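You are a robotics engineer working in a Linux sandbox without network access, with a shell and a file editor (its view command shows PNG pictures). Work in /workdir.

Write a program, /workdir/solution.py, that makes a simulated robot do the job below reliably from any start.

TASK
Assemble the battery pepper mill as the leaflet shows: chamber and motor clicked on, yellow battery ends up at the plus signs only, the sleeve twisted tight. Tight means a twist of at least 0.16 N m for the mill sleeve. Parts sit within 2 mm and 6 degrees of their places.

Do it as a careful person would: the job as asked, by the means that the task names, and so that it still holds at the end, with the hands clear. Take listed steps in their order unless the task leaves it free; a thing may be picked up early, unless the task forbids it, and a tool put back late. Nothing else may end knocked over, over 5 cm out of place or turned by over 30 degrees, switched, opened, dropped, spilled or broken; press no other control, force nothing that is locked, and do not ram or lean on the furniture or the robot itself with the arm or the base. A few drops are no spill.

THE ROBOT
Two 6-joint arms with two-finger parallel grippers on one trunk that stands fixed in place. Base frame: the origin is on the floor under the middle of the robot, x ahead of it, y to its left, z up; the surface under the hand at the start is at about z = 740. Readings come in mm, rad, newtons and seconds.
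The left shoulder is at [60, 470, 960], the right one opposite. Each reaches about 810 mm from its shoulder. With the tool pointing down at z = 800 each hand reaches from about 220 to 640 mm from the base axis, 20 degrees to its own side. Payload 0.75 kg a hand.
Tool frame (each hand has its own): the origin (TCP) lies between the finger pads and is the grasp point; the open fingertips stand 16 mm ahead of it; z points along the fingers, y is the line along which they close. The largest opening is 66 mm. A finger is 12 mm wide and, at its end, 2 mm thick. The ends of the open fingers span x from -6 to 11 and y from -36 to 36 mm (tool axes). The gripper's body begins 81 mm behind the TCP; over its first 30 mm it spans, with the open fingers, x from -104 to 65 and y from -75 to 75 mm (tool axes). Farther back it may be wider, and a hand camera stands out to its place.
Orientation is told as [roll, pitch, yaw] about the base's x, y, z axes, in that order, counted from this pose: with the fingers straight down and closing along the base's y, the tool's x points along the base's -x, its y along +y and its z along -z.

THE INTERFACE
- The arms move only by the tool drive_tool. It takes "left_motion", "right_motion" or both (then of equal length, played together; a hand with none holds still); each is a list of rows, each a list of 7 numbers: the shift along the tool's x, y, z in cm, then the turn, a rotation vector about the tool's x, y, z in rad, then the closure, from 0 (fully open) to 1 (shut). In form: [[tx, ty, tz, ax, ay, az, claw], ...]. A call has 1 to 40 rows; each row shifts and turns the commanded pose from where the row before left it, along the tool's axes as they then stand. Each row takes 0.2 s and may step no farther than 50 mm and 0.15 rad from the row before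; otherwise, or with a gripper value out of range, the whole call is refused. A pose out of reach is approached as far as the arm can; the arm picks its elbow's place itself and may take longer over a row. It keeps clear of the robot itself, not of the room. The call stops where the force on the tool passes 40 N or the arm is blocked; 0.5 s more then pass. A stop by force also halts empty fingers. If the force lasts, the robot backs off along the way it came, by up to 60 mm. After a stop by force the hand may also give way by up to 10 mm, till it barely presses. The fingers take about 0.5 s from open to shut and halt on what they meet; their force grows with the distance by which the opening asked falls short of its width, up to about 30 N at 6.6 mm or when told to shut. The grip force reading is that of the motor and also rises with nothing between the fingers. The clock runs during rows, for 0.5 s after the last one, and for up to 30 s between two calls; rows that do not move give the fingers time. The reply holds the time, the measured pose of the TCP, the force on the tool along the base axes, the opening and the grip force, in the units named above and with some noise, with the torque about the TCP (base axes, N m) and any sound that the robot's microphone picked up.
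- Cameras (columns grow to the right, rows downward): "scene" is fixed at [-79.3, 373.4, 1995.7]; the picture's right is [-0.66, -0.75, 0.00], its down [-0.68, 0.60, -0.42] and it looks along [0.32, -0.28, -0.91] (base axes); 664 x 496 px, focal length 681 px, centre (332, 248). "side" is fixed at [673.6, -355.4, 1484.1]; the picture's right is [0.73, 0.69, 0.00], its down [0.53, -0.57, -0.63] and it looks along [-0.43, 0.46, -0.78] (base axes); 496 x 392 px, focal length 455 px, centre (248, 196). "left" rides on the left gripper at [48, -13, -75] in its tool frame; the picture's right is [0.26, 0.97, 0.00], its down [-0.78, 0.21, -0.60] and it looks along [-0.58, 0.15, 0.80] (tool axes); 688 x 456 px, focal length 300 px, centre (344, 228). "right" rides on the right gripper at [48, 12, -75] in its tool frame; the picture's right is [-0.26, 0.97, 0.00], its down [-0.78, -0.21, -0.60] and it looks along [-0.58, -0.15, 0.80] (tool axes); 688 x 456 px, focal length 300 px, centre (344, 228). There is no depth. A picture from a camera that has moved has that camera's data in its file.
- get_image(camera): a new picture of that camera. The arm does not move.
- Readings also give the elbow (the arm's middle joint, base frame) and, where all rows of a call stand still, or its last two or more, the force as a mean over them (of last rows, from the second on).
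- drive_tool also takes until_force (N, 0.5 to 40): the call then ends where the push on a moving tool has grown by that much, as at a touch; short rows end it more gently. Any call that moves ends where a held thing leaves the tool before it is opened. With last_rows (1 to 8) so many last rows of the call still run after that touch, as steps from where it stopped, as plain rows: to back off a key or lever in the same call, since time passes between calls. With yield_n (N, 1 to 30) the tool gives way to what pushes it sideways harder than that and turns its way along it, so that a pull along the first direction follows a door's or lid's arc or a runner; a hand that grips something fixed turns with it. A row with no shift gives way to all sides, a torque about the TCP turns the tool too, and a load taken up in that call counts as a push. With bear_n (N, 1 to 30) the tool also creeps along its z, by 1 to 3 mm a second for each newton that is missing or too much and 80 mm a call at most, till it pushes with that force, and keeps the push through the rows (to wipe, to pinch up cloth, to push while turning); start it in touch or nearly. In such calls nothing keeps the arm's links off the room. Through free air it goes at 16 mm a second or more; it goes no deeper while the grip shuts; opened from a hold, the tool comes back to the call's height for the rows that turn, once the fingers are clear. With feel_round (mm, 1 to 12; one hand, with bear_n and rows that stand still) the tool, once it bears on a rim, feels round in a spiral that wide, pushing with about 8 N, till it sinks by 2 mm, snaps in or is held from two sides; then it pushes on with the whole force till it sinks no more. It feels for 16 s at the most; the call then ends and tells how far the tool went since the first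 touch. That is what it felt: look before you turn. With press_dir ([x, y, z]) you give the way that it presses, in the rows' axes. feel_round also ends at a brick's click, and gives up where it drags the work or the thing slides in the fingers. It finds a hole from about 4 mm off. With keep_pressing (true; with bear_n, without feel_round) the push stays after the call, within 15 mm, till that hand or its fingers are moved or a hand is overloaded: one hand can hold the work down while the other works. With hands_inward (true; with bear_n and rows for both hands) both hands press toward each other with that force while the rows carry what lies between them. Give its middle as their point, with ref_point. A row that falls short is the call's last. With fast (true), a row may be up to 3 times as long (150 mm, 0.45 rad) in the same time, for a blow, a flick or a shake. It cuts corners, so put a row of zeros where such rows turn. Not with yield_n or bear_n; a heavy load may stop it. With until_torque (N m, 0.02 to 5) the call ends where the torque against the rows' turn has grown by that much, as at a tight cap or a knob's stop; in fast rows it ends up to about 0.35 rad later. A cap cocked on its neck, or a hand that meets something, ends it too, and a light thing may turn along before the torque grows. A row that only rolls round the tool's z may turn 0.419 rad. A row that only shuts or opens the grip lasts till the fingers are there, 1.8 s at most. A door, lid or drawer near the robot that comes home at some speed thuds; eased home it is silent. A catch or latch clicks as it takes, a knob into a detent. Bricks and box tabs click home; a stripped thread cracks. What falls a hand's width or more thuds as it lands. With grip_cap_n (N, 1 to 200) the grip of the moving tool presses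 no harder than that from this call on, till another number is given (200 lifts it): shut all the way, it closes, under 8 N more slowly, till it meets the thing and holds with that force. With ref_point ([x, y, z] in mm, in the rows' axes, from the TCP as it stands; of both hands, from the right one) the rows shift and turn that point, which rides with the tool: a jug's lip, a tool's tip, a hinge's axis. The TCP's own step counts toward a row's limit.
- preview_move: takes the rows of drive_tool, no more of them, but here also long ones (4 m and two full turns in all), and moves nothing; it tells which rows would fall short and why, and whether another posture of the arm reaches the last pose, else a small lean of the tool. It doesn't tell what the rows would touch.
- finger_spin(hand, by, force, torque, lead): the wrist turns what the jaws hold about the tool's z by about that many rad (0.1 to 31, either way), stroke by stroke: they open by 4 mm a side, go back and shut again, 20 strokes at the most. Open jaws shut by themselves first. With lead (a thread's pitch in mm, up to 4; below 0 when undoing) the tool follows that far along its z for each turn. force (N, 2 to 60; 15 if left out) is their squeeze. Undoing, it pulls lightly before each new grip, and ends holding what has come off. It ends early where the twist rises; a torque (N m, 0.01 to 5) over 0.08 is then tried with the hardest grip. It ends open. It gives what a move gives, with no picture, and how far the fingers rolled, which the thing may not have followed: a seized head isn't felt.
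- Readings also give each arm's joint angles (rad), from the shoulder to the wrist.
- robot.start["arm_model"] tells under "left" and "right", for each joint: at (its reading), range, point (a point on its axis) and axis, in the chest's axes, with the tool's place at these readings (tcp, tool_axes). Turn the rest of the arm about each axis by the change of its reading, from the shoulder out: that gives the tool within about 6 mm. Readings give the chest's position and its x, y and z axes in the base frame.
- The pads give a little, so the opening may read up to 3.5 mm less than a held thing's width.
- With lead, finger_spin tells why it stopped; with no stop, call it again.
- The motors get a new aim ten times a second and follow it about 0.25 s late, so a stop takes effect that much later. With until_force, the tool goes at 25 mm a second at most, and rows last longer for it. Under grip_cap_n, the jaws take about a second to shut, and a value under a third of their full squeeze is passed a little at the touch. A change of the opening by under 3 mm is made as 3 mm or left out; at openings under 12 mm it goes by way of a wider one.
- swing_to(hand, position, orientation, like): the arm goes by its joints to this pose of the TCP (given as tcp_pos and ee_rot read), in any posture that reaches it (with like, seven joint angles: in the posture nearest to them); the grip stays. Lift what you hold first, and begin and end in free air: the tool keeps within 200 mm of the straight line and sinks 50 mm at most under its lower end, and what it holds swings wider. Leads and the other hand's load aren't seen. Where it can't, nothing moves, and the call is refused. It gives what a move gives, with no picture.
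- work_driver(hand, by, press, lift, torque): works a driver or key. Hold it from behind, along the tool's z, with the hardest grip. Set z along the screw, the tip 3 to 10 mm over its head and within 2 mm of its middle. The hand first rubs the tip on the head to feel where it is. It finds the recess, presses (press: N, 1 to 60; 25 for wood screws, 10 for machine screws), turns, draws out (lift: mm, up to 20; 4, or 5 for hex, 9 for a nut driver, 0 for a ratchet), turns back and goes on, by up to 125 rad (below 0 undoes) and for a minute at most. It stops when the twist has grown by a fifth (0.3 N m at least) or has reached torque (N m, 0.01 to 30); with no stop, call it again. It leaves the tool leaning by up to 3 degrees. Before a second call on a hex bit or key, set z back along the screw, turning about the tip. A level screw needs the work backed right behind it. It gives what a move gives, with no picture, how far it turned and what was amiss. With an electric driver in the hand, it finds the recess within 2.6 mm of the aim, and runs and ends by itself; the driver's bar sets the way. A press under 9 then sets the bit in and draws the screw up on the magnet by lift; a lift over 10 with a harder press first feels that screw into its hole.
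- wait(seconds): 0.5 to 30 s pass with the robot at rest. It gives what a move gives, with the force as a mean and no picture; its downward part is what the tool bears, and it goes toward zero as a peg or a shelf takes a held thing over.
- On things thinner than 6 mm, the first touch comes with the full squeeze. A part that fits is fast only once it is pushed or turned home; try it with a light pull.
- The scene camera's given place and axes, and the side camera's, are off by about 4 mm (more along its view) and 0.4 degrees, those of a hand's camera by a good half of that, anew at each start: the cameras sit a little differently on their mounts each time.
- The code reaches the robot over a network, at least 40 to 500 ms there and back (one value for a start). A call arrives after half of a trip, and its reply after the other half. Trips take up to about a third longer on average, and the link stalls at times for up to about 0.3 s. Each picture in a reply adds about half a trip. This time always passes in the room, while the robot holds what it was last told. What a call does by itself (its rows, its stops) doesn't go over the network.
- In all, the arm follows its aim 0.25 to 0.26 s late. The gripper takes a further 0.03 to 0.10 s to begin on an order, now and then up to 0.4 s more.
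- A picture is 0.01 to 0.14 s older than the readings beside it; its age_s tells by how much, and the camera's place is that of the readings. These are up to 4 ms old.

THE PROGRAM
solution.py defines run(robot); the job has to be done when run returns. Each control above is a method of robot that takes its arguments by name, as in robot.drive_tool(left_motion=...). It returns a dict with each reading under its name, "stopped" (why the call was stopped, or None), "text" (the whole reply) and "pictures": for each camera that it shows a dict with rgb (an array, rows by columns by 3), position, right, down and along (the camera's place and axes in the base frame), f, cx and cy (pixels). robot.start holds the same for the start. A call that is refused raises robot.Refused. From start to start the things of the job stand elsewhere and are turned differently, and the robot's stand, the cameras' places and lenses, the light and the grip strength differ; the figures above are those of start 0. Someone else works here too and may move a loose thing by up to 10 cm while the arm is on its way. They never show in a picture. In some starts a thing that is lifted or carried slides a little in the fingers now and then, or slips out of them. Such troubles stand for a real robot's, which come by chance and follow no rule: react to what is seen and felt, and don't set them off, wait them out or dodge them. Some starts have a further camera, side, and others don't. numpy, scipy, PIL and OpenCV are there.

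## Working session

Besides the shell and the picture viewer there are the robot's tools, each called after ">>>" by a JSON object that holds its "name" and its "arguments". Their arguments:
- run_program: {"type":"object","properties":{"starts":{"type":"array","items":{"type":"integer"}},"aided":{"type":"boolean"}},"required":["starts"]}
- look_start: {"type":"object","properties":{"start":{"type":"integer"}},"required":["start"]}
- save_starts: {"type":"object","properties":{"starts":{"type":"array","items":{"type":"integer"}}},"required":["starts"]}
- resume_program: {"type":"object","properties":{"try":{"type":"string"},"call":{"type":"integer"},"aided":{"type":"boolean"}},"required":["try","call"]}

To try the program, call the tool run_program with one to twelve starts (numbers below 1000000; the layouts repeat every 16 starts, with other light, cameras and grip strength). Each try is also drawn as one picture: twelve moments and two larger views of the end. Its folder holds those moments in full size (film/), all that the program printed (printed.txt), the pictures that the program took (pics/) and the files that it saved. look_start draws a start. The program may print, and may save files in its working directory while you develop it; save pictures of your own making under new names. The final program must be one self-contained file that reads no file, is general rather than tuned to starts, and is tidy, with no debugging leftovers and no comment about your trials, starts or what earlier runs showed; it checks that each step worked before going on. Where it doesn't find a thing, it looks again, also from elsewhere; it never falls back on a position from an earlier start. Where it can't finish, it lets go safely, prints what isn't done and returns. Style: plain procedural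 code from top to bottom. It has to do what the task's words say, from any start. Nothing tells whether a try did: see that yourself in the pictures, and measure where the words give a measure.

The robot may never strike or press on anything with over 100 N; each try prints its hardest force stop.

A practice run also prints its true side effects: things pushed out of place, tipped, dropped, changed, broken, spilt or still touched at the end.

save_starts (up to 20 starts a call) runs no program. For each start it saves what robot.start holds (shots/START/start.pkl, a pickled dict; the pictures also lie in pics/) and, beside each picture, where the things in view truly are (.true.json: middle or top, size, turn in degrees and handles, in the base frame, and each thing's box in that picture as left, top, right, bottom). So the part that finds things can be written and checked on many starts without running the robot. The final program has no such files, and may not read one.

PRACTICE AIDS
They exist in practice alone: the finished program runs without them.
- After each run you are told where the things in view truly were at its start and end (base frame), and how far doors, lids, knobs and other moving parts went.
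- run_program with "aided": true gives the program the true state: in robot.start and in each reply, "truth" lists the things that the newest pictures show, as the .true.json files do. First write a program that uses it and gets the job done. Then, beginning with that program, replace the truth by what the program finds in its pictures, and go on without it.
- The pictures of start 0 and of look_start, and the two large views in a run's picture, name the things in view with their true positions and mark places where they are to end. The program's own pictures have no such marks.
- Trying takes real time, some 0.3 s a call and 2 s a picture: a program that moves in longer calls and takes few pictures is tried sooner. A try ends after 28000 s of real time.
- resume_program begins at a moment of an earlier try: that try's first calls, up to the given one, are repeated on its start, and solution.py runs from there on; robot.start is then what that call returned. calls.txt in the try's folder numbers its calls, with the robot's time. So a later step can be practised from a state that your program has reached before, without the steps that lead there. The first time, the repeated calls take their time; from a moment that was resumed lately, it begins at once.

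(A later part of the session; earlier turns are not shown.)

```bash
cd /workdir; cat dev/src/l_place.py dev/src/m_twist.py dev/src/n_search.py dev/src/o_main.py
```

```text
# ---------------------------------------------------------------- putting a part on the mill

SNAPPING = (CHAMBER, MOTOR)
# The openings at which both fingertips meet the top of a part.
TIP_OPENING = {RING: 19, SHAFT: 0, CHAMBER: 46, MOTOR: 0, BATTERY: 0}


def pose_over(part, seat, height, like):
    """The tool's pose that has the held part this high over its seat."""
    rot = aligned(like, part.rot[:, 2], seat.rot[:, 2])
    return seat.pos + height * WORLD.mill[0].rot[:, 2] - rot @ part.pos, rot


def ends(seat):
    """The heights, in a part's own frame, of its lower and its upper end when it is on the mill."""
    return (0.0, seat.shape.height) if seat.rot[2, 2] > 0 else (seat.shape.height, 0.0)


def junction(seat):
    """Points round the opening that a part goes into, and round the part's end as it hovers there."""
    base, radius = seat.pos + ends(seat)[0] * seat.rot[:, 2], max(seat.shape.radius, 13) + 1.5
    return np.concatenate([base + ring_points(radius, seat.clear + rise, AZIMUTHS[::3]) for rise in (1, 14)])


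def measure(views, scale, *groups):
    """Fits the mill, and further groups of parts, to the same pictures."""
    spread = np.r_[ON_TABLE[:5], 0.04 if on_mill(MOTOR) else 0.001]
    if not refit([*groups, (WORLD.mill, spread * scale)], [view for view in views if view]):
        WORLD.in_doubt = max(part.score for part in WORLD.mill) < SURE + 0.1
        raise Trouble('the pictures do not show the mill and its next part as they should be')


def line_up(hand, well):
    """Brings the held part to just over its opening, measuring with both hands' cameras. Gives the tool's axes."""
    part, helper = ARM[hand].held, OTHER[hand]
    seat = seat_for(part.shape, well)
    value, q = seat_options(hand, part, seat, [part])
    best = choose(hand, value, q[1], f'bring the {part.shape.name} to the mill')
    like = forward(hand, q[0, best])[1]
    side = look_at(helper, junction(seat), [check_hold(hand)], [part], 120.0, q[:, best], steepest=0.7)
    measure([side, steady_look(hand)], 1.5, ([part], IN_HAND * 1.5))
    for height in (8, 6, 4):
        seat = seat_for(part.shape, well)
        glide(hand, *pose_over(part, seat, seat.clear + height, like), part.pos + ends(seat)[0] * part.rot[:, 2], -UP)
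        before = world_pose(part)[0] - seat.pos
        measure([side and steady_look(helper), look(hand)], 0.5, ([part], IN_HAND * 0.5))
        if norm(world_pose(part)[0] - seat_for(part.shape, well).pos - before) < 1.0:
            break
    return like


def yielding(hand, point):
    """The change of an arm's command that presses a point of the tool straight down with 1 N more."""
    pos, rot = tool_pose(hand)
    return -jacobian(hand, posture(hand), pos + rot @ point)[2] / STIFFNESS


def press(hand, point, most):
    """Presses straight down with a point of the tool, harder and harder until it snaps; then eases off."""
    arm, (pos, rot) = ARM[hand], tool_pose(hand)
    jac, way = jacobian(hand, posture(hand), pos + rot @ point), yielding(hand, point)
    lag, load = arm.command - arm.read, 0
    while load < most and 'snap' not in WORLD.sounds:
        miss = pose_error(hand, pos, rot, point)[0]
        if miss[2] > 7 or arm.force[2] > 33:
            break
        drive(hand, [arm.command + 4 * way + np.linalg.solve(jac, np.r_[miss[:2], np.zeros(4)])], rest=2)
        load += 4
        print('DEV press', load, (-pose_error(hand, pos, rot, point)[0]).round(1), np.degrees(turn_vector(tool_pose(hand)[1] @ rot.T)).round(1), arm.force) if LOUD > 1 else 0  # DEV
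    drive(hand, [arm.read + lag + 2 * way], rest=2)
    print('DEV eased', load, (-pose_error(hand, pos, rot, point)[0]).round(1), arm.force)  # DEV


def put_on(hand, well):
    """Lowers the held part into its place, clicks it on if it is of that kind, and lets go."""
    part = ARM[hand].held
    like = line_up(hand, well)
    seat, snaps = seat_for(part.shape, well), part.shape in SNAPPING
    tip, goal = part.pos + ends(seat)[0] * part.rot[:, 2], seat.release - 2.0 * snaps
    WORLD.sounds = ''
    height = goal + glide(hand, *pose_over(part, seat, goal, like), tip, -UP)
    print('DEV height', round(height, 1), 'entry', seat.entry, 'release', seat.release, ARM[hand].force)  # DEV
    if height > min(seat.entry - 2, seat.release + 6):
        raise Trouble(f'the {part.shape.name} stops {height:.0f} mm over its place')
    if snaps:
        press(hand, tip, 36)
    width = WIDTH[BATTERY] + 4 if part.shape is BATTERY else opening_for(part.shape)
    let_go(hand, width, way_out(part, tool_pose(hand)[1]))
    rest = seat_for(part.shape, well)
    part.pos, part.rot = rest.pos, aligned(part.rot, UP, rest.rot[:, 2])


def height_over_seat(hand, part, well):
    """Measures how far a part that was put on the mill stands over its place."""
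    seat, helper = seat_for(part.shape, well), OTHER[hand]
    views = [steady_look(helper), look(hand)]
    if part.shape in (BATTERY, SLEEVE):
        views = views[:1] + [look_at(hand, skin_points(part), views[:1], [part], 150.0, steepest=0.8) or views[1]]
    for rise in (0, 0.3 * seat.entry, seat.release, seat.entry):
        part.pos = seat.pos + rise * UP
        if refit([([part], np.array([0.7, 0.7, 3, 0.02, 0.02, 0.01])), (WORLD.mill, ON_TABLE)], views):
            break
    else:
        lose(part)
    seat = seat_for(part.shape, well)
    off = middle(part) - middle(seat)
    print('DEV off seat', part.shape.name, off.round(1), np.degrees(angle_between(part.rot[:, 2], seat.rot[:, 2])).round(1), round(part.score, 2), part.support, WORLD.sounds)  # DEV
    if norm(off[:2]) > 2.5 or angle_between(part.rot[:, 2], seat.rot[:, 2]) > 0.1:
        raise Trouble(f'the {part.shape.name} sits askew')
    return off[2]


def push_home(hand, part):
    """Presses a part that is in line down with the fingertips."""
    shape, upper = part.shape, ends(part)[1]
    grip = new_grip(shape, np.pi * (upper == 0), 0.0, upper, FINGERTIP)
    grip.pos[0] += 4 * (TIP_OPENING[shape] == 0)
    value, q = table_options(hand, grip, part, [part])
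    park(OTHER[hand])
    set_opening(hand, TIP_OPENING[shape])
    best = choose(hand, value, q[1], f'press the {shape.name}')
    side = look_at(OTHER[hand], skin_points(part), [], [part], 150.0, q[:2, best], steepest=0.7)
    refit([([part] + WORLD.mill, ON_TABLE)], [view for view in (side, steady_look(hand)) if view])
    rot = aligned(forward(hand, q[0, best])[1], UP, -UP)
    if glide(hand, part.pos - rot @ grip.pos - 4 * UP, rot, FINGERTIP * UP, -UP) > 1:
        press(hand, FINGERTIP * UP, 40 if shape in SNAPPING else 8)
    shift_hand(hand, 40 * UP)


def add_part(shape, well):
    """Puts the next part on the mill, or makes a move that prepares that."""
    seat = seat_for(shape, well)
    loose = [part for part in others_than(*WORLD.mill) if part.shape is shape]
    if len(loose) > 1:
        loose.sort(key=lambda part: (not part.hand, -best_way(takes(part, [part]), seat_options, seat, [part])[0]))
    part = loose[0]
    hand = get_hold(part, seat_options, seat)
    if not hand:
        return
    put_on(hand, well)
    for last_look in (False, True):
        height = height_over_seat(hand, part, well)
        if height < 1.6 and (shape not in SNAPPING or 'snap' in WORLD.sounds or last_look):
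            break
        if last_look or shape is SLEEVE:
            raise Trouble(f'the {shape.name} stands {height:.1f} mm over its place')
        push_home(hand, part)
    seat = seat_for(shape, well)
    part.pos, part.rot = seat.pos, aligned(part.rot, UP, seat.rot[:, 2])
    WORLD.mill.append(part)
    if shape is MOTOR:
        read_labels(hand, part)


def read_labels(hand, motor):
    """Finds out which way the labels and the wells of the motor face."""
    top = motor.pos + np.concatenate([ring_points(23.5, height, AZIMUTHS[::3]) for height in (LABEL_FROM, 106)])
    views = []
    for _ in range(2):
        views += filter(None, [look_at(hand, top, views, [motor], 130.0, steepest=0.75)])
    turn_to_labels(motor, views, others_than(motor))
    measure(views, 1.0)


def set_up_foot():
    """Stands the foot where both hands can work on the mill, unless it stands at such a place."""
    foot = next(part for part in WORLD.parts if part.shape is FOOT)
    spots = floor_spots((260, 20), (450, 200), 10.0)
    worth = mill_worth(spots)
    here = mill_worth(foot.pos[None])[0] if foot.rot[2, 2] > 0.995 and not foot.hand else 0
    print('DEV foot', foot.pos.round(), round(here, 2), spots[worth.argmax()], worth.max().round(2))  # DEV
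    if here < min(0.5, 0.7 * worth.max()):
        place = new_part(FOOT, spots[worth.argmax()], np.eye(3))
        hand = get_hold(foot, table_options, place)
        if hand:
            put_down(hand, place)
        return
    park('right')
    examine('left', foot)
    if foot.rot[2, 2] > 0.995:
        WORLD.mill = [foot]


# ---------------------------------------------------------------- twisting the sleeve tight

WOUND_UP = 2.7
# Torques in N m: what has to be felt, with a margin over the 0.16 asked for, and where the turn ends early.
TIGHT_TWIST, ENOUGH_TWIST = 0.21, 0.55
HOLDING_RISES = (0.0, 1.5, 4.5)


def twist_felt(hand):
    """The mean torque with which the sleeve resists a clockwise turn."""
    readings = []
    for _ in range(4):
        pause()
        readings.append(-ARM[hand].moment @ tool_pose(hand)[1][:, 2])
    return np.mean(readings)


def roll(hand, angle):
    """Turns the tool clockwise about its own axis."""
    drive(hand, [ARM[hand].command - SIDE[hand] * angle * np.eye(6)[5]])


def grip_sleeve():
    """Takes the sleeve from above, with the wrist wound up for a long turn."""
    sleeve, rot = on_mill(SLEEVE), tool_axes(0.0, np.pi / 2, 0.0)
    top = sleeve.pos - rot @ TURNING_GRIP.pos
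    q = inverse(TURNER, *tool_poses(TURNING_GRIP, sleeve.pos + stand_off(TURNING_GRIP) * UP, np.eye(3)))
    if np.isnan(q).all():
        raise Trouble('the sleeve is out of reach from above')
    goal = q[np.nanargmin(np.abs(q[:, 5] - SIDE[TURNER] * WOUND_UP))]
    set_opening(TURNER, FULL_OPENING)
    travel(TURNER, goal)
    band = sleeve.pos + np.concatenate([ring_points(27.0, height, AZIMUTHS[::3]) for height in (0, 110, 135)])
    side = look_at(HOLDER, band, [], [], 190.0, [goal, inverse(TURNER, top, forward(TURNER, goal)[1])], steepest=0.4)
    measure([side, steady_look(TURNER)], 1.5)
    grasp(TURNER, sleeve, TURNING_GRIP, forward(TURNER, goal)[1])


def hold_flange(rise):
    """Takes the mill from the side by the motor's flange, since the motor can turn in the chamber. Gives the grip."""
    motor, choices = on_mill(MOTOR), []
    for grip in HOLDING_GRIPS:
        pos, rot = tool_poses(grip, motor.pos, np.eye(3))
        value, q = ease(HOLDER, pos, rot, [-stand_off(grip) * rot[..., 2]])
        good = value > 0
        for postures in q[:, good] if good.any() else ():
            value[good] *= ramp(clearance(HOLDER, postures, FULL_OPENING, ignore=WORLD.mill), 3, 20) ** 0.5
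        choices.append((value, q, grip))
    value, q, grip = max(choices, key=lambda choice: choice[0].max())
    set_opening(HOLDER, FULL_OPENING)
    best = choose(HOLDER, value, q[1], 'hold the mill')
    measure([steady_look(HOLDER)], 1.0)
    grasp(HOLDER, new_part(CHAMBER, motor.pos + rise * UP, motor.rot), grip, forward(HOLDER, q[0, best])[1])
    print('DEV holder', (tool_pose(HOLDER)[0] + 5 * tool_pose(HOLDER)[1][:, 2] - WORLD.mill[0].pos).round(1), value.max())  # DEV
    return grip


def click_on_again():
    """Draws the sleeve and the motor up a little and presses them down until the motor snaps in."""
    pos, rot = tool_pose(TURNER)
    glide(TURNER, pos + 4.5 * UP, rot, np.zeros(3), UP)
    WORLD.sounds = ''
    glide(TURNER, pos, rot, np.zeros(3), -UP)
    press(TURNER, np.zeros(3), 40)
    WORLD.motor_loose = 'snap' not in WORLD.sounds


def tighten():
    """Runs the sleeve down its thread, then twists it tight against the other hand, pressing down meanwhile."""
    arm, sleeve = ARM[TURNER], on_mill(SLEEVE)
    park(HOLDER)
    grip_sleeve()
    idle, lag, way = twist_felt(TURNER), arm.command - arm.read, yielding(TURNER, np.zeros(3))
    WORLD.sounds = ''
    if not WORLD.tight:
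        drive(TURNER, [arm.command + 7 * way])
        for _ in range(4 * (not WORLD.twists)):
            roll(TURNER, 0.78)
        sleeve.pos = seat_for(SLEEVE).pos - THREAD_LENGTH * UP
        drive(TURNER, [arm.command + 12 * way])
        grip = hold_flange(HOLDING_RISES[WORLD.twists % len(HOLDING_RISES)])
        WORLD.twists += 1
        felt = [0.0]
        while len(felt) < 20 and felt[-1] < ENOUGH_TWIST:
            roll(TURNER, 0.075)
            felt.append(twist_felt(TURNER) - idle)
        print('DEV twist', round(idle, 2), np.array(felt), arm.force, WORLD.sounds)  # DEV
        WORLD.tight = np.mean(sorted(felt)[-2:]) > TIGHT_TWIST
        WORLD.motor_loose |= 'pop' in WORLD.sounds
        roll(TURNER, -felt[-1] / 12)
        open_and_leave(HOLDER, FULL_OPENING, -stand_off(grip) * tool_pose(HOLDER)[1][:, 2])
        drive(TURNER, [arm.read + lag], rest=2)
    if WORLD.motor_loose:
        click_on_again()
    open_and_leave(TURNER, FULL_OPENING, stand_off(TURNING_GRIP) * UP)


# ---------------------------------------------------------------- searching the table

WANTED = [SLEEVE, FOOT, MOTOR, BATTERY, BATTERY, BATTERY, BATTERY, RING, CHAMBER, SHAFT]


def missing():
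    """The shapes of the parts whose places are not known, the most telling ones first."""
    shapes = list(WANTED)
    for part in WORLD.parts:
        shapes.remove(part.shape)
    return shapes


def survey():
    """Pictures of the table from both hands. Each further survey is taken from somewhat other places."""
    rng, views = np.random.default_rng(WORLD.surveys), []
    scatter = np.array([25, 25, 0, 10, 3, 10]) * (WORLD.surveys > 0)
    WORLD.surveys += 1
    for hand in HANDS:
        park(OTHER[hand])
        if not ARM[hand].held:
            set_opening(hand, FULL_OPENING)
        for pose in rng.normal(SURVEY, scatter):
            for rise in (0, 40, 80, 120):
                q = mirrored_posture(hand, pose + [0, 0, rise, 0, 0, 0])
                path = leeway(q) > 0.02 and clearance(hand, q, load=ARM[hand].held)[0] > 25 and plan_path(hand, q)
                if path:
                    take_path(hand, path)
                    views.append(steady_look(hand))
                    break
        park(hand)
    return views


def find_mill(views, volume):
    """Fits the mill to a survey: where it was, or else wherever something as red as its foot stands."""
    foot = WORLD.mill[0]
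    was = foot.pos
    for spot in [was] + [guess.pos for guess in colour_guesses(FOOT, volume, 8) if abs(guess.rot[2, 2]) > 0.9]:
        shift = (spot - foot.pos) * [1, 1, 0]
        for part in WORLD.mill:
            part.pos = part.pos + shift
        near = best_views(WORLD.mill[-1], views, others_than(*WORLD.mill))
        if refit([(WORLD.mill, ON_TABLE * 1.5)], near, starts=50):
            if max(part.score * min(part.support / 150, 1) for part in WORLD.mill) > SURE:
                return
    shift = was - foot.pos
    for part in WORLD.mill:
        part.pos = part.pos + shift
    raise Trouble('the mill is not to be seen standing on the table')


def search():
    """Looks over the table, checks that the known parts are in their places, and finds the others."""
    views = survey()
    if not WORLD.calibrated:
        if not calibrate(views):
            for hand in HANDS:
                set_calibration(hand, np.zeros(30))
            raise Trouble('the pictures do not agree well enough to calibrate the arms')
        WORLD.calibrated = True
        find_stands(views)
        find_boards(views)
    fine, coarse = (colour_volume(views, AREA_LOW, AREA_HIGH, voxel) for voxel in (3.5, 7))
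    for part in [part for part in others_than(*WORLD.mill) if not part.hand]:
        if not refit([([part], ON_TABLE)], best_views(part, views, others_than(part))):
            WORLD.parts.remove(part)
        else:
            take_out(coarse, part)
    if WORLD.mill:
        find_mill(views, coarse)
    WORLD.in_doubt = False
    for part, volume in itertools.product(WORLD.parts, (fine, coarse)):
        if not part.hand:
            take_out(volume, part)
    for shape in missing():
        found = candidates(shape, coarse if shape.radius * shape.height > 1000 and shape is not CHAMBER else fine,
                           views, WORLD.parts)
        found = [part for part in found if part.worth > 0.3 and not any(
            decoy.shape is shape and norm(middle(decoy) - middle(part)) < 12 for decoy in WORLD.decoys)]
        print('DEV found', shape.name, [(middle(p).round().tolist(), round(float(p.worth), 2)) for p in found[:2]])  # DEV
        for part in found[:1]:
            WORLD.parts.append(part)
            take_out(fine, part)
            take_out(coarse, part)
            if shape is BATTERY and WORLD.floor[cells(middle(part))] == BOARD:
                WORLD.posts += cradle(part)
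    if missing():
        raise Trouble('not to be seen: ' + ', '.join(shape.name for shape in missing()))


# ---------------------------------------------------------------- the job

MOST_STEPS, MOST_TROUBLES = 45, 14


def left_to_do():
    todo = [f'put on the {shape.name}' for shape, _ in ORDER[max(len(WORLD.mill), 1):]]
    return todo + ['twist the sleeve tight'] * (not WORLD.tight) + ['click the motor on again'] * WORLD.motor_loose


def next_step():
    if WORLD.in_doubt or missing():
        search()
    elif not WORLD.mill:
        set_up_foot()
    elif len(WORLD.mill) < len(ORDER):
        add_part(*ORDER[len(WORLD.mill)])
    else:
        tighten()


def clear_hands():
    """Gets both hands into free air. A part that has left the fingers counts as lost."""
    for hand in (HOLDER, TURNER):
        arm = ARM[hand]
        pause()
        if arm.held and not holds(hand, arm.held.shape):
            WORLD.parts.remove(arm.held)
            arm.held = None
        if not arm.held and arm.claw == 1:
            drive(hand, [arm.read - SAG])
            set_opening(hand, min(arm.width + 24, FULL_OPENING))
        withdraw(hand)


def set_down_all():
    for hand in HANDS:
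        part = ARM[hand].held
        place = part and stopover(part, lambda place: 1.0)[3]
        if place:
            put_down(hand, place)


def attempt(action):
    """Carries out an action and tells whether it worked; if not, it prints why."""
    try:
        action()
        return True
    except (Trouble, WORLD.robot.Refused) as trouble:
        print(f'{WORLD.reply["t"]:.0f} s: {trouble}')
        return False


def run(robot):
    start_arms(robot)
    vars(WORLD).update(parts=[], mill=[], stands=[], posts=[], decoys=[], surveys=0, twists=0,
                       calibrated=False, in_doubt=False, tight=False, motor_loose=False,
                       floor=np.full(grid_points(AREA_LOW, AREA_HIGH, CELL, [TABLE]).shape[:2], TABLE))
    work()


def work():
    troubles = 0
    for _ in range(MOST_STEPS):
        if not left_to_do() or troubles > MOST_TROUBLES:
            break
        if not attempt(next_step):
            troubles += 1
            attempt(clear_hands)
        step_done()  # DEV
    for action in (set_down_all, clear_hands, lambda: park(HOLDER), lambda: park(TURNER)):
        attempt(action)
    print('Not done: ' + ', '.join(left_to_do()) if left_to_do() else 'The mill is assembled and twisted tight.')
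```

```bash
cd /workdir; cat dev/src/z_dev.py dev/h.py dev/full.py dev/build.py dev/lg.sh dev/load.py dev/ed.py
```

```text
# ---------------------------------------------------------------- dev helpers
import pickle, time, base64, zlib
np.set_printoptions(precision=2, suppress=True, linewidth=200)
import builtins, traceback
def print(*a, **k):
    with open('log.txt', 'a') as f: builtins.print(*a, file=f)
class Spy:
    def __init__(self, robot, n=0):
        self.robot = robot; self.start = robot.start; self.Refused = robot.Refused; self.n = n; self.truth = robot.start.get('truth')
    def __getattr__(self, name):
        def call(**kw):
            r = getattr(self.robot, name)(**kw); self.n += 1
            if name == 'get_image' and r.get('truth'): self.truth = r['truth']
            if name != 'get_image':
                std = ('stops so far', 't:', 'left_', 'right_', 'chest', 'left joints', 'right joints', 'truth')
                extra = [l for l in r['text'].split('\n') if not l.startswith(std)]
                if extra: print('   #%d %s %s: %s' % (self.n, name, {k: v for k, v in kw.items() if 'motion' not in k}, ' | '.join(extra)[:600]))
            return r
        return call
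VIEWS = []
def slim(v):
    return Record(**{k: x for k, x in vars(v).items() if k in ('camera','f','centre','pos','rot','given_pos','given_rot','reads','widths','hands','tag','n')}, layers={})
def checkpoint(name):
    w = {k: v for k, v in vars(WORLD).items() if k not in ('robot', 'reply', 'views')}
    dump('ck_' + name, (WORLD.robot.n, ARM, w)); print('CHECKPOINT', name, 'call', WORLD.robot.n, 't', WORLD.reply['t'])
def restore(robot, blob):
    n, arms, w = undump(zlib.decompress(base64.b64decode(blob)))
    ARM.update(arms); [vars(a).setdefault('slack', np.zeros(6)) for a in ARM.values()]; vars(WORLD).update(w); WORLD.robot = Spy(robot, n); WORLD.sounds = ''
    take_readings(robot.start if 't' in robot.start else WORLD.robot.wait(seconds=0.5))
_look = look
def look(camera):
    v = _look(camera); v.n = WORLD.robot.n; v.index = len(VIEWS); VIEWS.append(slim(v)); return v
def dump_views(name='views'):
    dump(name, (ARM, VIEWS))

class Pk(pickle.Pickler):
    def persistent_id(self,o):
        if o is Record: return 'Record'
        if isinstance(o,Record) and hasattr(o,'field'): return 'S'+o.name
class Unpk(pickle.Unpickler):
    def persistent_load(self,k):
        return Record if k=='Record' else {s.name:s for s in (FOOT,RING,SHAFT,CHAMBER,MOTOR,BATTERY,SLEEVE)}[k[1:]]
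    def find_class(self,m,n):
        return Record if n=='SimpleNamespace' else super().find_class(m,n)
def dump(name,obj):
    with open(name+'.pkl','wb') as f: Pk(f).dump(obj)
def undump(f):
    import io
    return Unpk(open(f,'rb') if isinstance(f,str) else io.BytesIO(f)).load()
LOUD=True
TRACE=[]
def T(az,dip,roll): return tool_axes(*np.radians([az,dip,roll]))
def snap(c,tag):
    v=look(c); v.tag=tag; print('pic',len(VIEWS)-1,c,tag,v.n); return v
def state(tag=''):
    print('STATE',tag,'t',WORLD.reply['t'],[(p.shape.name,middle(p).round(1).tolist()) for p in WORLD.mill])
def guarded(f):
    def g(robot):
        try: f(robot)
        except Exception: print(traceback.format_exc())
        dump_views()
    return g
_fit_groups=fit_groups
FITS=[]
def fit_groups(groups,views,*a,**k):
    r=_fit_groups(groups,views,*a,**k)
    if LOUD: FITS.append(([Record(**vars(p)) for g,_ in groups for p in g],[v.index for v in views]))
    return r
_dump_views=dump_views
def dump_views():
    _dump_views(); dump('fits',FITS)
def step_done():
    pause(); WORLD.nstep=getattr(WORLD,'nstep',0)+1; checkpoint('%d'%WORLD.nstep); print('=== mill',len(WORLD.mill),WORLD.mill and WORLD.mill[0].pos.round(1),'cpu %.0f'%time.process_time(),'MB',__import__('resource').getrusage(0).ru_maxrss//1024); dump_views()
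_run=run
@guarded
def run(robot):
    global LOUD; LOUD=2
    if 'BLOB' in globals():
        restore(robot,BLOB); work()
    else: _run(Spy(robot))
    builtins.print(left_to_do())
import sys,glob,base64,zlib,os
# usage: build.py experiment.py [checkpoint.pkl]   |   build.py final
src=''.join(open(f).read() for f in sorted(glob.glob('dev/src/[a-y]_*.py')))
if sys.argv[1]=='final':
    src=''.join(l for l in src.splitlines(True) if not l.rstrip().endswith('# DEV'))
else:
    src+=open('dev/src/z_dev.py').read()
    if len(sys.argv)>2: src+='BLOB=%r\n'%base64.b64encode(zlib.compress(open(sys.argv[2],'rb').read())).decode()
    src+=open('dev/h.py').read()+open(sys.argv[1]).read()
compile(src,'solution.py','exec')
open('solution.py','w').write(src.rstrip()+'\n')
#!/bin/bash
# lg.sh RUN [from-regex] [lines] : compact log
f=$(ls -d runs/$1*)/log.txt
sed -E 's/np\.(float|int)(32|64)//g; s/\(\(([0-9.]+)\)/(\1/g' $f | grep -vE "${X:-^DEV (fit|glide|centre|press)}" | awk -v p="${2:-.}" '$0~p{s=1} s' | head -${3:-60} | cut -c1-${W:-200}
import glob,sys,json
sys.path.insert(0,'dev')
for _f in sorted(glob.glob('dev/src/[a-z]_*.py')): exec(compile(open(_f).read(),_f,'exec'))
from mosaic import mosaic
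print=builtins.print; LOUD=False
import os
class Lazy(Record):
    @property
    def rgb(self):
        if '_rgb' not in vars(self): self._rgb=np.ascontiguousarray(cv2.imread(self.file)[...,::-1])
        return self._rgb
def pic_file(run,v):
    return pic_list(run)[v.index]
import functools
@functools.lru_cache(None)
def pic_list(run):
    return [f for f in sorted(glob.glob(run+'/pics/*.png'),key=lambda f:int(os.path.basename(f).split('_')[0])) if '/000_' not in f]
def views_from_pics(run,first=0,last=1e9):
    V=[]
    calls=[int(l.split()[0]) for l in open(run+'/calls.txt') if 'get_image' in l]
    for f,n in zip(pic_list(run),calls):
        h=f[:-4].split('_')[-1]
        if h not in HANDS or not first<n<=last: continue
        d=json.load(open(f[:-4]+'.json')); R=turn(turn_vector(np.array([d['right'],d['down'],d['along']]).T)); P=np.array(d['position'])
        place,axes=camera_mount(h); rot=R@axes.T; cal=ARM[h].calibration; set_calibration(h,np.zeros(30)); lo,hi=JOINT_LOW.copy(),JOINT_HIGH.copy(); JOINT_LOW[:]=-9; JOINT_HIGH[:]=9
        q=inverse(h,P-rot@place,rot); o=parked(OTHER[h]); JOINT_LOW[:]=lo; JOINT_HIGH[:]=hi; set_calibration(h,cal)
        v=Lazy(camera=h,file=f,f=d['f'],layers={},centre=np.array([d['cx'],d['cy']])-.5,given_pos=P,given_rot=R,reads={h:q,OTHER[h]:o},widths={h:66. for h in HANDS},n=n,index=len(V)); place_view(v); V.append(v)
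    return V
def load_views(f):
    a,V=undump(f); ARM.update(a); [set_calibration(h,np.r_[x.offset,np.zeros(18),x.mount]) for h,x in a.items() if not hasattr(x,'base')]; V=[v for v in V if v.camera in HANDS]
    for v in V:
        v.layers={}
        if not hasattr(v,'rgb'): v.__class__=Lazy; v.file=pic_file(os.path.dirname(f),v); place_view(v)
        if not hasattr(v,'hands'): v.hands={v.camera:(v.tool_pos,v.tool_rot,v.width)}; v.reads={v.camera:v.read}; v.widths={v.camera:v.width}
    return V
def overlay(v,parts,focus=None,n=420,zoom=1.5,g=0.75,size=None):
    focus=focus or parts[0]; p,R=world_pose(focus,v); c,d=project(v,p+R[:,2]*focus.shape.height/2)
    r=(size or zoom*np.hypot(focus.shape.radius,focus.shape.height/2))/max(d,50)*v.f
    M=np.array([[2*r/n,0,c[0]-r],[0,2*r/n,c[1]-r]])
    im=cv2.warpAffine(v.rgb[...,::-1],M,(n,n),flags=cv2.INTER_CUBIC|cv2.WARP_INVERSE_MAP)
    im=np.clip((im/255.)**g*270,0,255).astype(np.uint8)
    for part in parts:
        p,R=world_pose(part,v); P,W,N=model_edges(part.shape,(v.pos-p)@R,max(d,50)/v.f*r/20)[:3]; P=P@R.T+p; Q=P+0.6*N@R.T
        k=~behind_grippers(v,Q)
        for o in parts: k&=~behind_part(o,v,Q)
        for x in (project(v,P[k])[0]-c+r)*n/(2*r):
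            if np.abs(x).max()<3000: cv2.circle(im,(int(x[0]*8),int(x[1]*8)),8,(255,255,0) if part is focus else (255,0,255),-1,cv2.LINE_AA,3)
    return im
RUNS={int(f.split('start')[-1])%16:f for f in glob.glob('runs/006_start*')+glob.glob('runs/009_start*')}
def load_survey(s):
    V=load_views(RUNS[s]+'/views.pkl')
    n,a,w=undump('dev/cal/%d.pkl'%s); ARM.update(a); vars(WORLD).update(w); [place_view(v) for v in V]
    for v in V: v.hands={v.camera:v.hands[v.camera]}
    return V
def truth(s):
    out={}
    for f in glob.glob('shots/%d/pics/*.true.json'%s):
        d=json.load(open(f)); d=d if isinstance(d,list) else d.get('things',d)
        for t in d:
            k=[k for k in ('foot','ring','shaft','chamber','motor','sleeve','leaflet') if t['name'].endswith(k) or t['name']==k+' unit'] or (['battery'] if t['name']=='battery' else [])
            m=t.get('centre')
            if k and all(norm(np.array(m)-x)>2 for x in out.get(k[0],[])): out.setdefault(k[0],[]).append(np.array(m,float))
    return out
SHAPES={s.name:s for s in (FOOT,RING,SHAFT,CHAMBER,MOTOR,BATTERY,SLEEVE)}

def true_things(s):
    out=[]
    for f in glob.glob('shots/%d/pics/*.true.json'%s):
        for t in json.load(open(f))['things']:
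            if 'centre' in t and all(t['name']!=o['name'] or norm(np.array(t['centre'])-o['centre'])>2 for o in out): out.append(t)
    return out
NAMES={'mill foot':FOOT,'burr ring':RING,'burr shaft':SHAFT,'pepper chamber':CHAMBER,'motor unit':MOTOR,'battery':BATTERY,'mill sleeve':SLEEVE}
def true_parts(s):
    out=[]
    for t in true_things(s):
        if t['name'] in NAMES:
            sh=NAMES[t['name']]; ax=heading(np.radians(t['yaw']+90),np.radians(90-t['tilt']))
            out.append(new_part(sh,np.array(t['centre'])-ax*sh.height/2,upright_to(ax))); out[-1].true=np.array(t['centre']); out[-1].t=t
    return out
def load_ck(f):
    n,a,w=undump(f); ARM.update(a); vars(WORLD).update(w); WORLD.reply={'t':0}
def edit(name, *pairs):
    import glob
    p=glob.glob('/workdir/dev/src/%s*.py'%name)[0]; s=open(p).read()
    for a,b in zip(pairs[::2],pairs[1::2]):
        assert s.count(a)==1,(name,s.count(a),a)
        s=s.replace(a,b)
    open(p,'w').write(s)
def replace_def(name, func, text):
    import glob,re
    p=glob.glob('/workdir/dev/src/%s*.py'%name)[0]; s=open(p).read()
    m=re.search(r'^def %s\(.*?(?=^\S|\Z)'%func, s[0:], re.S|re.M)
    a=m.start(); m2=re.search(r'\n\n\n', s[a:]); b=a+m2.start()+3 if m2 else len(s)
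    s=s[:a]+(text.strip('\n')+'\n\n\n' if text.strip() else '')+s[b:]
    open(p,'w').write(s)
```

```bash
cd /workdir; ls runs | tail -20; X='^DEV (glide|centre|press|arrived)' W=170 dev/lg.sh 031_start119 . 140
```

```text
022_start0
023_start0
024_start0
025_start0
026_start0
027_start0
028_start0
029_start0
030_start0
031_start113
031_start114
031_start116
031_start117
031_start118
031_start119
032_start0
033_start113
033_start114
033_start117
033_start119
DEV cal 734 3088 0.36417994439262624 0.3238061349246874 [-1.98  1.68  3.89] [ 0.22 -2.22 -0.03]
DEV cal 860 3553 0.448459266799318 0.31615202644573853 [-2.02  1.56  3.75] [ 0.14 -2.24 -0.32]
DEV cal 886 3697 0.3319419104920559 0.22245402819291124 [-2.    1.63  3.9 ] [ 0.12 -2.22 -0.33]
DEV fit [('sleeve', 0.5, 1142)] [[0.2, -0.8, -0.8, 0.4, -0.2, 1.2]] [ 0.1 -0.1  0.2  0.  -0.   0.  -0.1 -0.  -0.  -0.   0.  -0.1  0.1 -0. ]
DEV fit [('sleeve', 0.5, 1142)] [[0.0, 0.0, -0.0, 0.0, -0.0, 0.0]] [ 0.1 -0.1  0.2  0.  -0.   0.  -0.1 -0.  -0.  -0.   0.  -0.1  0.1 -0. ]
DEV fit [('sleeve', 0.28, 1238)] [[0.6, 0.9, -0.7, -0.2, 0.1, 0.0]] [ 0.1 -0.1 -0.1  0.1 -0.  -0.  -0.1  0.1 -0.1 -0.  -0.  -0.1  0.  -0.1]
DEV fit [('sleeve', 0.32, 1124)] [[0.6, 0.8, -1.0, -0.8, 0.4, -0.2]] [ 0.1 -0.   0.   0.1 -0.1 -0.   0.   0.1 -0.1 -0.  -0.  -0.1 -0.  -0. ]
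DEV fit [('sleeve', 0.31, 1151)] [[-0.9, -2.6, -1.3, -0.6, 0.3, -0.1]] [ 0.2 -0.   0.   0.1 -0.   0.   0.   0.1 -0.1 -0.  -0.  -0.1 -0.   0. ]
DEV fit [('sleeve', 0.38, 1222)] [[-0.1, 0.1, 0.3, 0.8, -0.4, 0.2]] [ 0.2 -0.   0.1  0.   0.  -0.  -0.1 -0.  -0.1  0.   0.1 -0.1 -0.  -0. ]
DEV fit [('sleeve', 0.27, 1088)] [[0.6, 0.7, -1.2, 0.8, -0.4, 0.4]] [ 0.1 -0.  -0.   0.1 -0.1 -0.   0.   0.1 -0.1 -0.1 -0.  -0.1 -0.  -0. ]
DEV found sleeve [([502.0, -249.0, 773.0], 0.59)]
DEV fit [('foot', 0.7, 735)] [[0.5, 0.4, 0.4, 0.6, 0.1, 0.0]] [-0.1  0.   0.   0.1  0.   0.   0.   0.1  0.1 -0.   0.  -0.   0.1 -0.1]
DEV fit [('foot', 0.7, 735)] [[0.0, 0.0, 0.0, 0.0, -0.0, -0.0]] [-0.1  0.   0.   0.1  0.   0.   0.   0.1  0.1 -0.   0.  -0.   0.1 -0.1]
DEV fit [('foot', 0.65, 416)] [[0.0, 0.1, -6.6, 0.3, -1.4, -0.0]] [-0.  -0.  -0.  -0.   0.1  0.  -0.   0.   0.  -0.1 -0.   0.   0.  -0. ]
DEV found foot [([429.0, -6.0, 761.0], 0.82)]
DEV fit [('motor', 0.29, 1063)] [[-1.5, 1.0, -4.3, 3.4, 0.8, 3.9]] [-0.1  0.   0.1 -0.   0.  -0.  -0.   0.1  0.   0.1 -0.   0.  -0.  -0.1]
DEV fit [('motor', 0.28, 1056)] [[-0.3, -0.1, -0.1, 1.5, 1.0, 0.5]] [-0.1 -0.   0.1 -0.   0.  -0.   0.   0.1  0.   0.1 -0.   0.1  0.  -0.1]
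DEV fit [('motor', 0.44, 1327)] [[5.8, 2.2, 0.5, -1.5, 1.5, 0.9]] [-0.  -0.1  0.   0.   0.  -0.1  0.  -0.   0.1  0.  -0.  -0.   0.  -0. ]
DEV fit [('motor', 0.26, 1108)] [[-5.2, -1.7, -0.7, -0.4, 1.8, 0.5]] [-0.  -0.1 -0.   0.   0.  -0.  -0.   0.   0.1  0.1 -0.   0.   0.1 -0.1]
DEV fit [('motor', 0.28, 1049)] [[7.0, 2.5, 0.3, 1.6, 1.1, 0.7]] [-0.1 -0.1  0.   0.1 -0.1 -0.1  0.   0.   0.1  0.  -0.   0.   0.  -0.2]
DEV fit [('motor', 0.18, 1292)] [[5.8, 2.1, 0.7, -2.5, -0.5, 0.3]] [ 0.   0.1  0.   0.2  0.1 -0.  -0.   0.1  0.   0.1 -0.   0.  -0.1  0. ]
DEV fit [('motor', 0.44, 1326)] [[-5.0, -1.7, -0.2, -1.3, 1.5, 0.8]] [ 0.  -0.1  0.1 -0.   0.  -0.1  0.  -0.   0.   0.  -0.   0.   0.  -0. ]
DEV found motor [([344.0, 289.0, 763.0], 0.53)]
DEV fit [('battery', 0.53, 451)] [[-0.7, -0.6, -0.8, 0.2, 1.5, -0.8]] [-0.1  0.  -0.  -0.  -0.  -0.   0.   0.  -0.   0.  -0.  -0.  -0.1 -0. ]
DEV found battery [([354.0, -217.0, 757.0], 0.64)]
DEV fit [('battery', 0.51, 466)] [[0.4, -0.4, 0.1, -0.0, -0.5, -2.0]] [-0.   0.  -0.1 -0.  -0.  -0.   0.  -0.   0.   0.   0.1 -0.   0.  -0. ]
DEV found battery [([359.0, -171.0, 756.0], 0.61)]
DEV fit [('battery', 0.56, 453)] [[0.4, -1.5, -0.6, 0.2, 1.6, -0.4]] [-0.   0.1  0.  -0.1  0.   0.  -0.1  0.1  0.   0.  -0.   0.  -0.   0.1]
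DEV found battery [([345.0, -309.0, 757.0], 0.66)]
DEV fit [('battery', 0.54, 420)] [[1.1, -0.8, -0.6, -0.2, -2.1, -1.6]] [ 0.   0.   0.  -0.   0.  -0.  -0.1 -0.   0.1 -0.1  0.   0.  -0.   0. ]
DEV found battery [([350.0, -263.0, 756.0], 0.64)]
DEV fit [('burr ring', 0.29, 336)] [[0.1, 0.6, 0.7, -7.1, 5.0, -4.1]] [-0.  -0.  -0.   0.   0.  -0.   0.  -0.   0.  -0.  -0.  -0.   0.   0.1]
DEV fit [('burr ring', 0.29, 334)] [[-0.1, -0.1, 0.3, -1.8, 0.5, -3.8]] [ 0.   0.   0.   0.   0.  -0.   0.   0.   0.  -0.  -0.  -0.   0.   0.1]
DEV fit [('burr ring', 0.29, 325)] [[-0.1, -0.2, 0.2, -1.6, 0.5, -3.0]] [ 0.   0.   0.   0.   0.  -0.   0.   0.   0.  -0.  -0.  -0.   0.   0.1]
DEV fit [('burr ring', 0.73, 350)] [[0.8, 2.5, 0.5, -4.9, -11.4, -4.1]] [ 0.  0.  0. -0.  0. -0. -0. -0.  0.  0. -0.  0.  0. -0.]
DEV fit [('burr ring', 0.73, 351)] [[0.0, 0.0, 0.0, -0.2, -0.6, -0.2]] [ 0. -0.  0.  0. -0. -0. -0. -0. -0.  0. -0.  0.  0. -0.]
DEV fit [('burr ring', 0.73, 355)] [[0.1, 0.0, 0.0, 0.1, -0.9, -0.1]] [ 0. -0.  0.  0. -0. -0. -0. -0. -0.  0. -0.  0.  0.  0.]
DEV found burr ring [([303.0, 101.0, 752.0], 0.83), ([301.0, 99.0, 753.0], 0.39)]
DEV fit [('chamber', 0.41, 1009)] [[-3.0, -0.9, 2.1, -3.8, 10.9, 0.0]] [ 0.1  0.   0.   0.1 -0.1 -0.1  0.1 -0.   0.   0.   0.   0.   0.   0. ]
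DEV fit [('chamber', 0.54, 1006)] [[-1.7, -0.3, 4.5, -0.4, 8.3, -0.5]] [-0.1 -0.   0.2 -0.  -0.1  0.1  0.  -0.1 -0.   0.   0.   0.   0.   0. ]
DEV fit [('chamber', 0.38, 1024)] [[-1.3, 0.0, -0.7, -0.4, 1.3, -0.0]] [-0.1  0.1  0.1  0.2 -0.   0.   0.   0.  -0.  -0.  -0.  -0.  -0.  -0. ]
DEV found chamber [([525.0, 143.0, 769.0], 0.6)]
DEV fit [('burr shaft', 0.5, 579)] [[1.4, 0.8, 0.8, -0.2, -0.2, -0.0]] [ 0.  -0.  -0.1  0.  -0.   0.   0.  -0.   0.   0.   0.   0.  -0.   0. ]
DEV fit [('burr shaft', 0.5, 579)] [[0.0, 0.0, 0.0, -0.0, 0.0, -0.0]] [ 0.  -0.  -0.1  0.  -0.   0.   0.  -0.   0.   0.   0.  -0.  -0.   0. ]
DEV fit [('burr shaft', 0.19, 572)] [[-0.3, -1.4, 0.8, 4.7, 9.8, 0.0]] [-0. -0. -0. -0. -0.  0. -0.  0.  0. -0. -0. -0. -0. -0.]
DEV fit [('burr shaft', 0.32, 581)] [[-0.0, 0.1, -3.4, 0.7, -0.7, 0.0]] [-0. -0. -0. -0. -0. -0. -0.  0.  0.  0.  0. -0.  0. -0.]
DEV fit [('burr shaft', 0.49, 579)] [[0.1, 0.1, 6.1, 0.0, -0.1, 0.0]] [ 0.  -0.  -0.1  0.  -0.   0.   0.  -0.   0.   0.   0.  -0.  -0.  -0. ]
DEV fit [('burr shaft', 0.2, 567)] [[-0.9, -0.3, -1.6, 0.0, 4.9, -0.0]] [ 0.1  0.1  0.  -0.  -0.  -0.  -0.   0.  -0.  -0.  -0.  -0.   0.   0. ]
DEV fit [('burr shaft', 0.2, 580)] [[-0.4, -1.0, -0.2, -4.3, 10.9, -0.1]] [-0.1 -0.1 -0.   0.   0.  -0.  -0.  -0.  -0.   0.   0.   0.  -0.  -0. ]
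DEV found burr shaft [([490.0, -33.0, 770.0], 0.6)]
CHECKPOINT 1 call 84 t 138.2
=== mill 0 [] cpu 34
DEV foot [429.  -6. 740.] 0.0 [260.  30. 740.] 0.79
DEV fit [('foot', 0.53, 478)] [[-0.5, -0.2, 0.0, 1.1, -0.4, -0.0]] [0.1 0.5]
DEV fit [('foot', 0.51, 475)] [[-0.5, -0.4, 0.3, 0.2, -0.1, -0.0]] [0.2 0.7]
DEV fit [('foot', 0.3, 294)] [[-0.5, -0.1, -4.6, 0.2, -2.1, -0.0]] [0.7 0.1]
DEV fit [('foot', 0.26, 296)] [[-0.9, 2.3, -1.5, -0.1, -0.0, 0.0]] [ 1.  -0.4]
DEV examine foot [(0.53, 478, 2), (0.51, 475, 0), (0.3, 294, 178), (0.26, 296, 180)] [-0.5 -0.2  0. ] [428.4  -6.3 760.9]
DEV plan foot 0.94 right (30, 5) 149.6
DEV fit [('foot', 0.58, 741)] [[0.5, 0.2, -0.2, -0.1, -0.0, -0.0]] [-0.  -0.3 -0.8  0.6]
DEV fit [('foot', 0.68, 265)] [[0.3, 0.2, -1.0, -0.7, -0.2, -0.0]] []
DEV closed foot 49.7 28.1
DEV fit [('foot', 0.7, 193)] [[-0.2, -0.1, 0.6, -0.8, -0.5, -0.5]] []
DEV fit [('foot', 0.66, 193)] [[0.0, 0.1, 0.0, -0.0, 0.4, -0.0]] []
CHECKPOINT 2 call 139 t 214.8
=== mill 0 [] cpu 37
DEV foot [260.  31. 740.] 0.79 [260.  30. 740.] 0.79
DEV fit [('foot', 0.55, 484)] [[-0.4, 0.8, 0.6, -0.3, 0.1, 0.0]] [0.2 0.3]
DEV fit [('foot', 0.55, 484)] [[-0.3, 0.9, 0.2, -0.1, 0.1, 0.0]] [0.2 0.4]
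DEV fit [('foot', 0.39, 275)] [[-0.1, 0.8, -4.5, 0.2, 0.6, 0.0]] [-0.3 -0.1]
DEV fit [('foot', 0.3, 279)] [[-0.4, 3.2, -1.4, 0.1, -0.0, 0.0]] [-0.6 -0.6]
DEV examine foot [(0.55, 484, 0), (0.55, 484, 0), (0.39, 275, 179), (0.3, 279, 180)] [-0.4  0.8  0.6] [259.4  32.2 760.7]
CHECKPOINT 3 call 147 t 232.0
=== mill 1 [259.3  32.1 740.2] cpu 38
DEV fit [('burr ring', 0.43, 203)] [[-0.5, 0.4, 0.5, 0.2, -0.2, 0.1]] [0.  0.2]
DEV fit [('burr ring', 0.44, 193)] [[-0.4, 0.3, 0.7, -0.3, 0.1, -0.1]] [0.1 0.2]
DEV examine burr ring [(0.43, 203, 152), (0.44, 193, 27)] [-0.4  0.3  0.7] [303.1 100.8 752.7]
DEV plan burr ring 0.58 left (0, 11.5) 250.0
DEV fit [('burr ring', 0.29, 321)] [[0.1, -0.2, 0.3, -0.1, -0.1, -0.1]] [ 0.2  0.1  0.1 -0.1]
DEV fit [('burr ring', 0.04, 128)] [[0.1, -0.1, 0.1, -0.0, 0.0, -0.0]] []
260 s: the burr ring is not where it was taken to be
CHECKPOINT 4 call 163 t 264.0
=== mill 1 [259.3  32.1 740.2] cpu 41
DEV fit [('sleeve', 0.48, 1226)] [[0.1, -0.0, 0.4, -0.3, 0.1, -0.0]] [ 0.3  0.3  0.1 -0.  -0.  -0.1  0.  -0.1 -0.2  0.1  0.1  0.1  0.1 -0.1]
DEV fit [('motor', 0.45, 1313)] [[-0.1, 0.2, 0.3, -0.1, -0.0, -0.0]] [ 0.1 -0.   0.1  0.   0.  -0.1 -0.  -0.1 -0.1  0.   0.2  0.   0.1  0. ]
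DEV fit [('battery', 0.5, 458)] [[0.1, -0.1, 0.1, -0.0, -0.0, 0.0]] [ 0.   0.  -0.   0.   0.   0.   0.  -0.  -0.1 -0.   0.  -0.   0.  -0.1]
DEV fit [('battery', 0.51, 453)] [[0.1, 0.0, -0.0, -0.0, -0.0, -0.0]] [-0.1 -0.  -0.1  0.   0.1  0.   0.  -0.1 -0.  -0.  -0.  -0.   0.  -0. ]
DEV fit [('battery', 0.54, 459)] [[0.1, -0.0, -0.2, 0.0, 0.0, 0.0]] [-0.  -0.1  0.1  0.1  0.   0.   0.  -0.   0.   0.   0.  -0.   0.  -0. ]
DEV fit [('battery', 0.53, 430)] [[0.1, 0.0, 0.3, -0.0, -0.0, 0.0]] [ 0.  -0.  -0.  -0.1  0.  -0.  -0.  -0.  -0.  -0.   0.   0.   0.   0. ]
DEV fit [('chamber', 0.56, 983)] [[-0.3, 0.1, 0.4, 0.0, 0.1, -0.0]] [-0.  -0.   0.1  0.  -0.   0.   0.  -0.1  0.1  0.1  0.  -0.1  0.   0.1]
DEV fit [('burr shaft', 0.54, 574)] [[-0.1, 0.2, -0.4, -0.1, 0.0, -0.0]] [-0.   0.1  0.1 -0.1 -0.1  0.1 -0.   0.  -0.  -0.  -0.   0.   0.   0. ]
DEV fit [('foot', 0.68, 907)] [[0.2, -0.0, -0.2, 0.5, -0.3, -0.0]] [ 0.1 -0.1  0.1  0.1 -0.1  0.   0.   0.   0.1 -0.1 -0.   0.1 -0.1 -0. ]
DEV fit [('burr ring', 0.72, 361)] [[0.0, 1.3, -0.2, 1.1, 1.2, -0.0]] [ 0.1  0.   0.1  0.1  0.1  0.   0.1 -0.1  0.  -0.  -0.  -0.  -0.   0. ]
DEV fit [('burr ring', 0.72, 361)] [[-0.0, 0.0, -0.0, 0.2, 0.0, -0.0]] [ 0.1  0.   0.1  0.1  0.1  0.   0.1 -0.1  0.  -0.  -0.  -0.  -0.   0. ]
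DEV fit [('burr ring', 0.72, 365)] [[0.0, 0.0, -0.1, 0.2, -0.3, -0.0]] [ 0.1  0.   0.1  0.1  0.1  0.   0.1 -0.1  0.  -0.  -0.  -0.  -0.   0. ]
DEV found burr ring [([275.0, 153.0, 748.0], 0.84)]
CHECKPOINT 5 call 243 t 376.5
=== mill 1 [259.6  32.3 740. ] cpu 49
DEV fit [('burr ring', 0.71, 209)] [[-0.2, -0.2, 0.5, -0.2, -1.2, -0.0]] [0.1 0.1]
DEV fit [('burr ring', 0.69, 205)] [[-0.2, -0.3, 0.3, 0.1, 0.0, 0.0]] [0.  0.1]
DEV fit [('burr ring', 0.71, 210)] [[-0.2, -0.2, 0.4, -0.4, -1.2, -0.0]] [0.1 0.1]
DEV fit [('burr ring', 0.69, 210)] [[-0.2, -0.3, 0.1, 0.1, 0.0, 0.0]] [0.  0.1]
DEV examine burr ring [(0.71, 209, 1), (0.69, 205, 0), (0.71, 210, 179), (0.69, 210, 180)] [-0.2 -0.2  0.5] [275.2 153.1 748.3]
DEV plan burr ring 0.66 left (0, 11.5) 389.1
DEV fit [('burr ring', 0.76, 332)] [[-0.1, 0.0, 0.0, 0.1, -0.1, -0.0]] [-0.  -0.  -0.1  0. ]
DEV fit [('burr ring', 0.78, 123)] [[-0.0, -0.0, 0.1, 0.1, -0.0, -0.0]] []
DEV closed burr ring 24.2 29.1
DEV fit [('burr ring', 0.62, 116)] [[-0.5, 0.1, 0.7, 0.1, -0.3, 0.0]] []
DEV fit [('burr ring', 0.6, 119)] [[0.4, -0.2, -0.9, 0.2, 1.0, -0.0]] []
DEV fit [('burr ring', 0.66, 160), ('foot', 0.58, 388)] [[-0.1, -0.0, 0.3, 0.3, -0.0, -0.0], [0.1, 0.5, -0.3, -0.3, -0.2, -0.0]] [ 0.5 -0.3]
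DEV fit [('burr ring', 0.59, 160), ('foot', 0.53, 376)] [[0.1, -0.0, -0.3, 0.0, -0.1, -0.0], [-0.1, 0.1, -0.1, -0.0, -0.0, -0.0]] [ 0.4 -0.3]
DEV height 11.0 entry 16 release 11 [-0.9  1.9  3.6]
DEV fit [('burr ring', 0.72, 116), ('foot', 0.61, 436)] [[0.6, -0.7, 0.0, 0.4, -0.1, 0.0], [0.3, -0.2, 0.2, 0.0, -0.0, 0.0]] [ 0.6 -0.2]
DEV off seat burr ring [ 0.4 -0.5 -0.1] 0.4 0.72 116 
CHECKPOINT 6 call 310 t 453.7
=== mill 2 [260.   32.6 739.7] cpu 52
DEV fit [('burr shaft', 0.57, 298)] [[0.2, -0.2, -0.7, 0.1, 0.1, -0.0]] [-0.1  0.1]
DEV fit [('burr shaft', 0.58, 298)] [[0.2, -0.2, -0.3, -0.1, 0.0, 0.0]] [-0.1  0.1]
DEV fit [('burr shaft', 0.16, 275)] [[1.4, 3.1, 0.6, 5.6, 2.0, 0.0]] [-0.1  0.1]
DEV fit [('burr shaft', 0.13, 272)] [[1.4, 3.1, 0.6, 0.0, 0.0, -0.0]] [-0.2  0.4]
DEV examine burr shaft [(0.57, 298, 0), (0.58, 298, 0), (0.16, 275, 174), (0.13, 272, 180)] [ 0.2 -0.2 -0.7] [490.4 -32.9 768.7]
DEV plan burr shaft 0.95 right (30, 11) 472.0
DEV fit [('burr shaft', 0.56, 441)] [[-0.1, 0.2, -0.0, -0.1, -0.0, 0.0]] [-0.2 -0.1 -0.2  0.2]
DEV fit [('burr shaft', 0.49, 143)] [[-0.1, 0.0, 0.1, -0.0, -0.1, 0.0]] []
DEV closed burr shaft 10.6 25.6
DEV fit [('burr shaft', 0.48, 169)] [[-0.0, -0.1, -0.0, 0.0, -0.9, -0.0]] []
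DEV fit [('burr shaft', 0.51, 170)] [[0.3, 0.0, -0.4, 0.3, 0.3, -0.2]] []
DEV fit [('burr shaft', 0.49, 284), ('foot', 0.51, 351), ('burr ring', 0.64, 131)] [[0.1, -0.1, -0.4, -0.2, 0.1, 0.1], [-0.1, -1.5, -0.2, 0.6, 0.6, 0.0]] [-0.5  0.1]
DEV fit [('burr shaft', 0.5, 289), ('foot', 0.48, 398), ('burr ring', 0.47, 99)] [[-0.1, 0.0, 0.2, 0.1, -0.2, -0.1], [-0.2, 0.6, 0.1, -0.1, -0.0, 0.0]] [-0.8  0.3]
DEV height 0.4 entry 16 release 0 [ 0.  -1.6  3.6]
DEV fit [('burr shaft', 0.55, 209), ('foot', 0.47, 413), ('burr ring', 0.66, 95)] [[-0.9, 0.6, 0.4, -0.4, -0.2, -0.0], [-0.3, 0.0, 0.3, 0.3, -0.2, -0.0]] [-0.5  0.4]
DEV off seat burr shaft [-0.5  0.8  0.1] 0.7 0.55 209 
CHECKPOINT 7 call 381 t 541.7
=== mill 3 [259.2  32.  739.9] cpu 57
DEV fit [('chamber', 0.55, 549)] [[0.2, 0.1, 0.4, -0.4, -0.2, 0.2]] [-0.6 -0. ]
DEV fit [('chamber', 0.14, 566)] [[1.8, 4.2, 0.0, -0.0, -0.0, 0.0]] [0.1 0.1]
DEV fit [('chamber', 0.4, 564)] [[0.3, 0.3, 0.1, -0.7, -1.3, 0.3]] [-0.5 -0.4]
DEV fit [('chamber', 0.14, 551)] [[1.8, 0.2, 0.1, 0.0, 0.0, 0.0]] [0.  0.1]
DEV examine chamber [(0.55, 549, 20), (0.14, 566, 0), (0.4, 564, 161), (0.14, 551, 180)] [0.2 0.1 0.4] [524.9 142.9 769.8]
DEV plan chamber 0.95 left (30, 5) 564.0
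```

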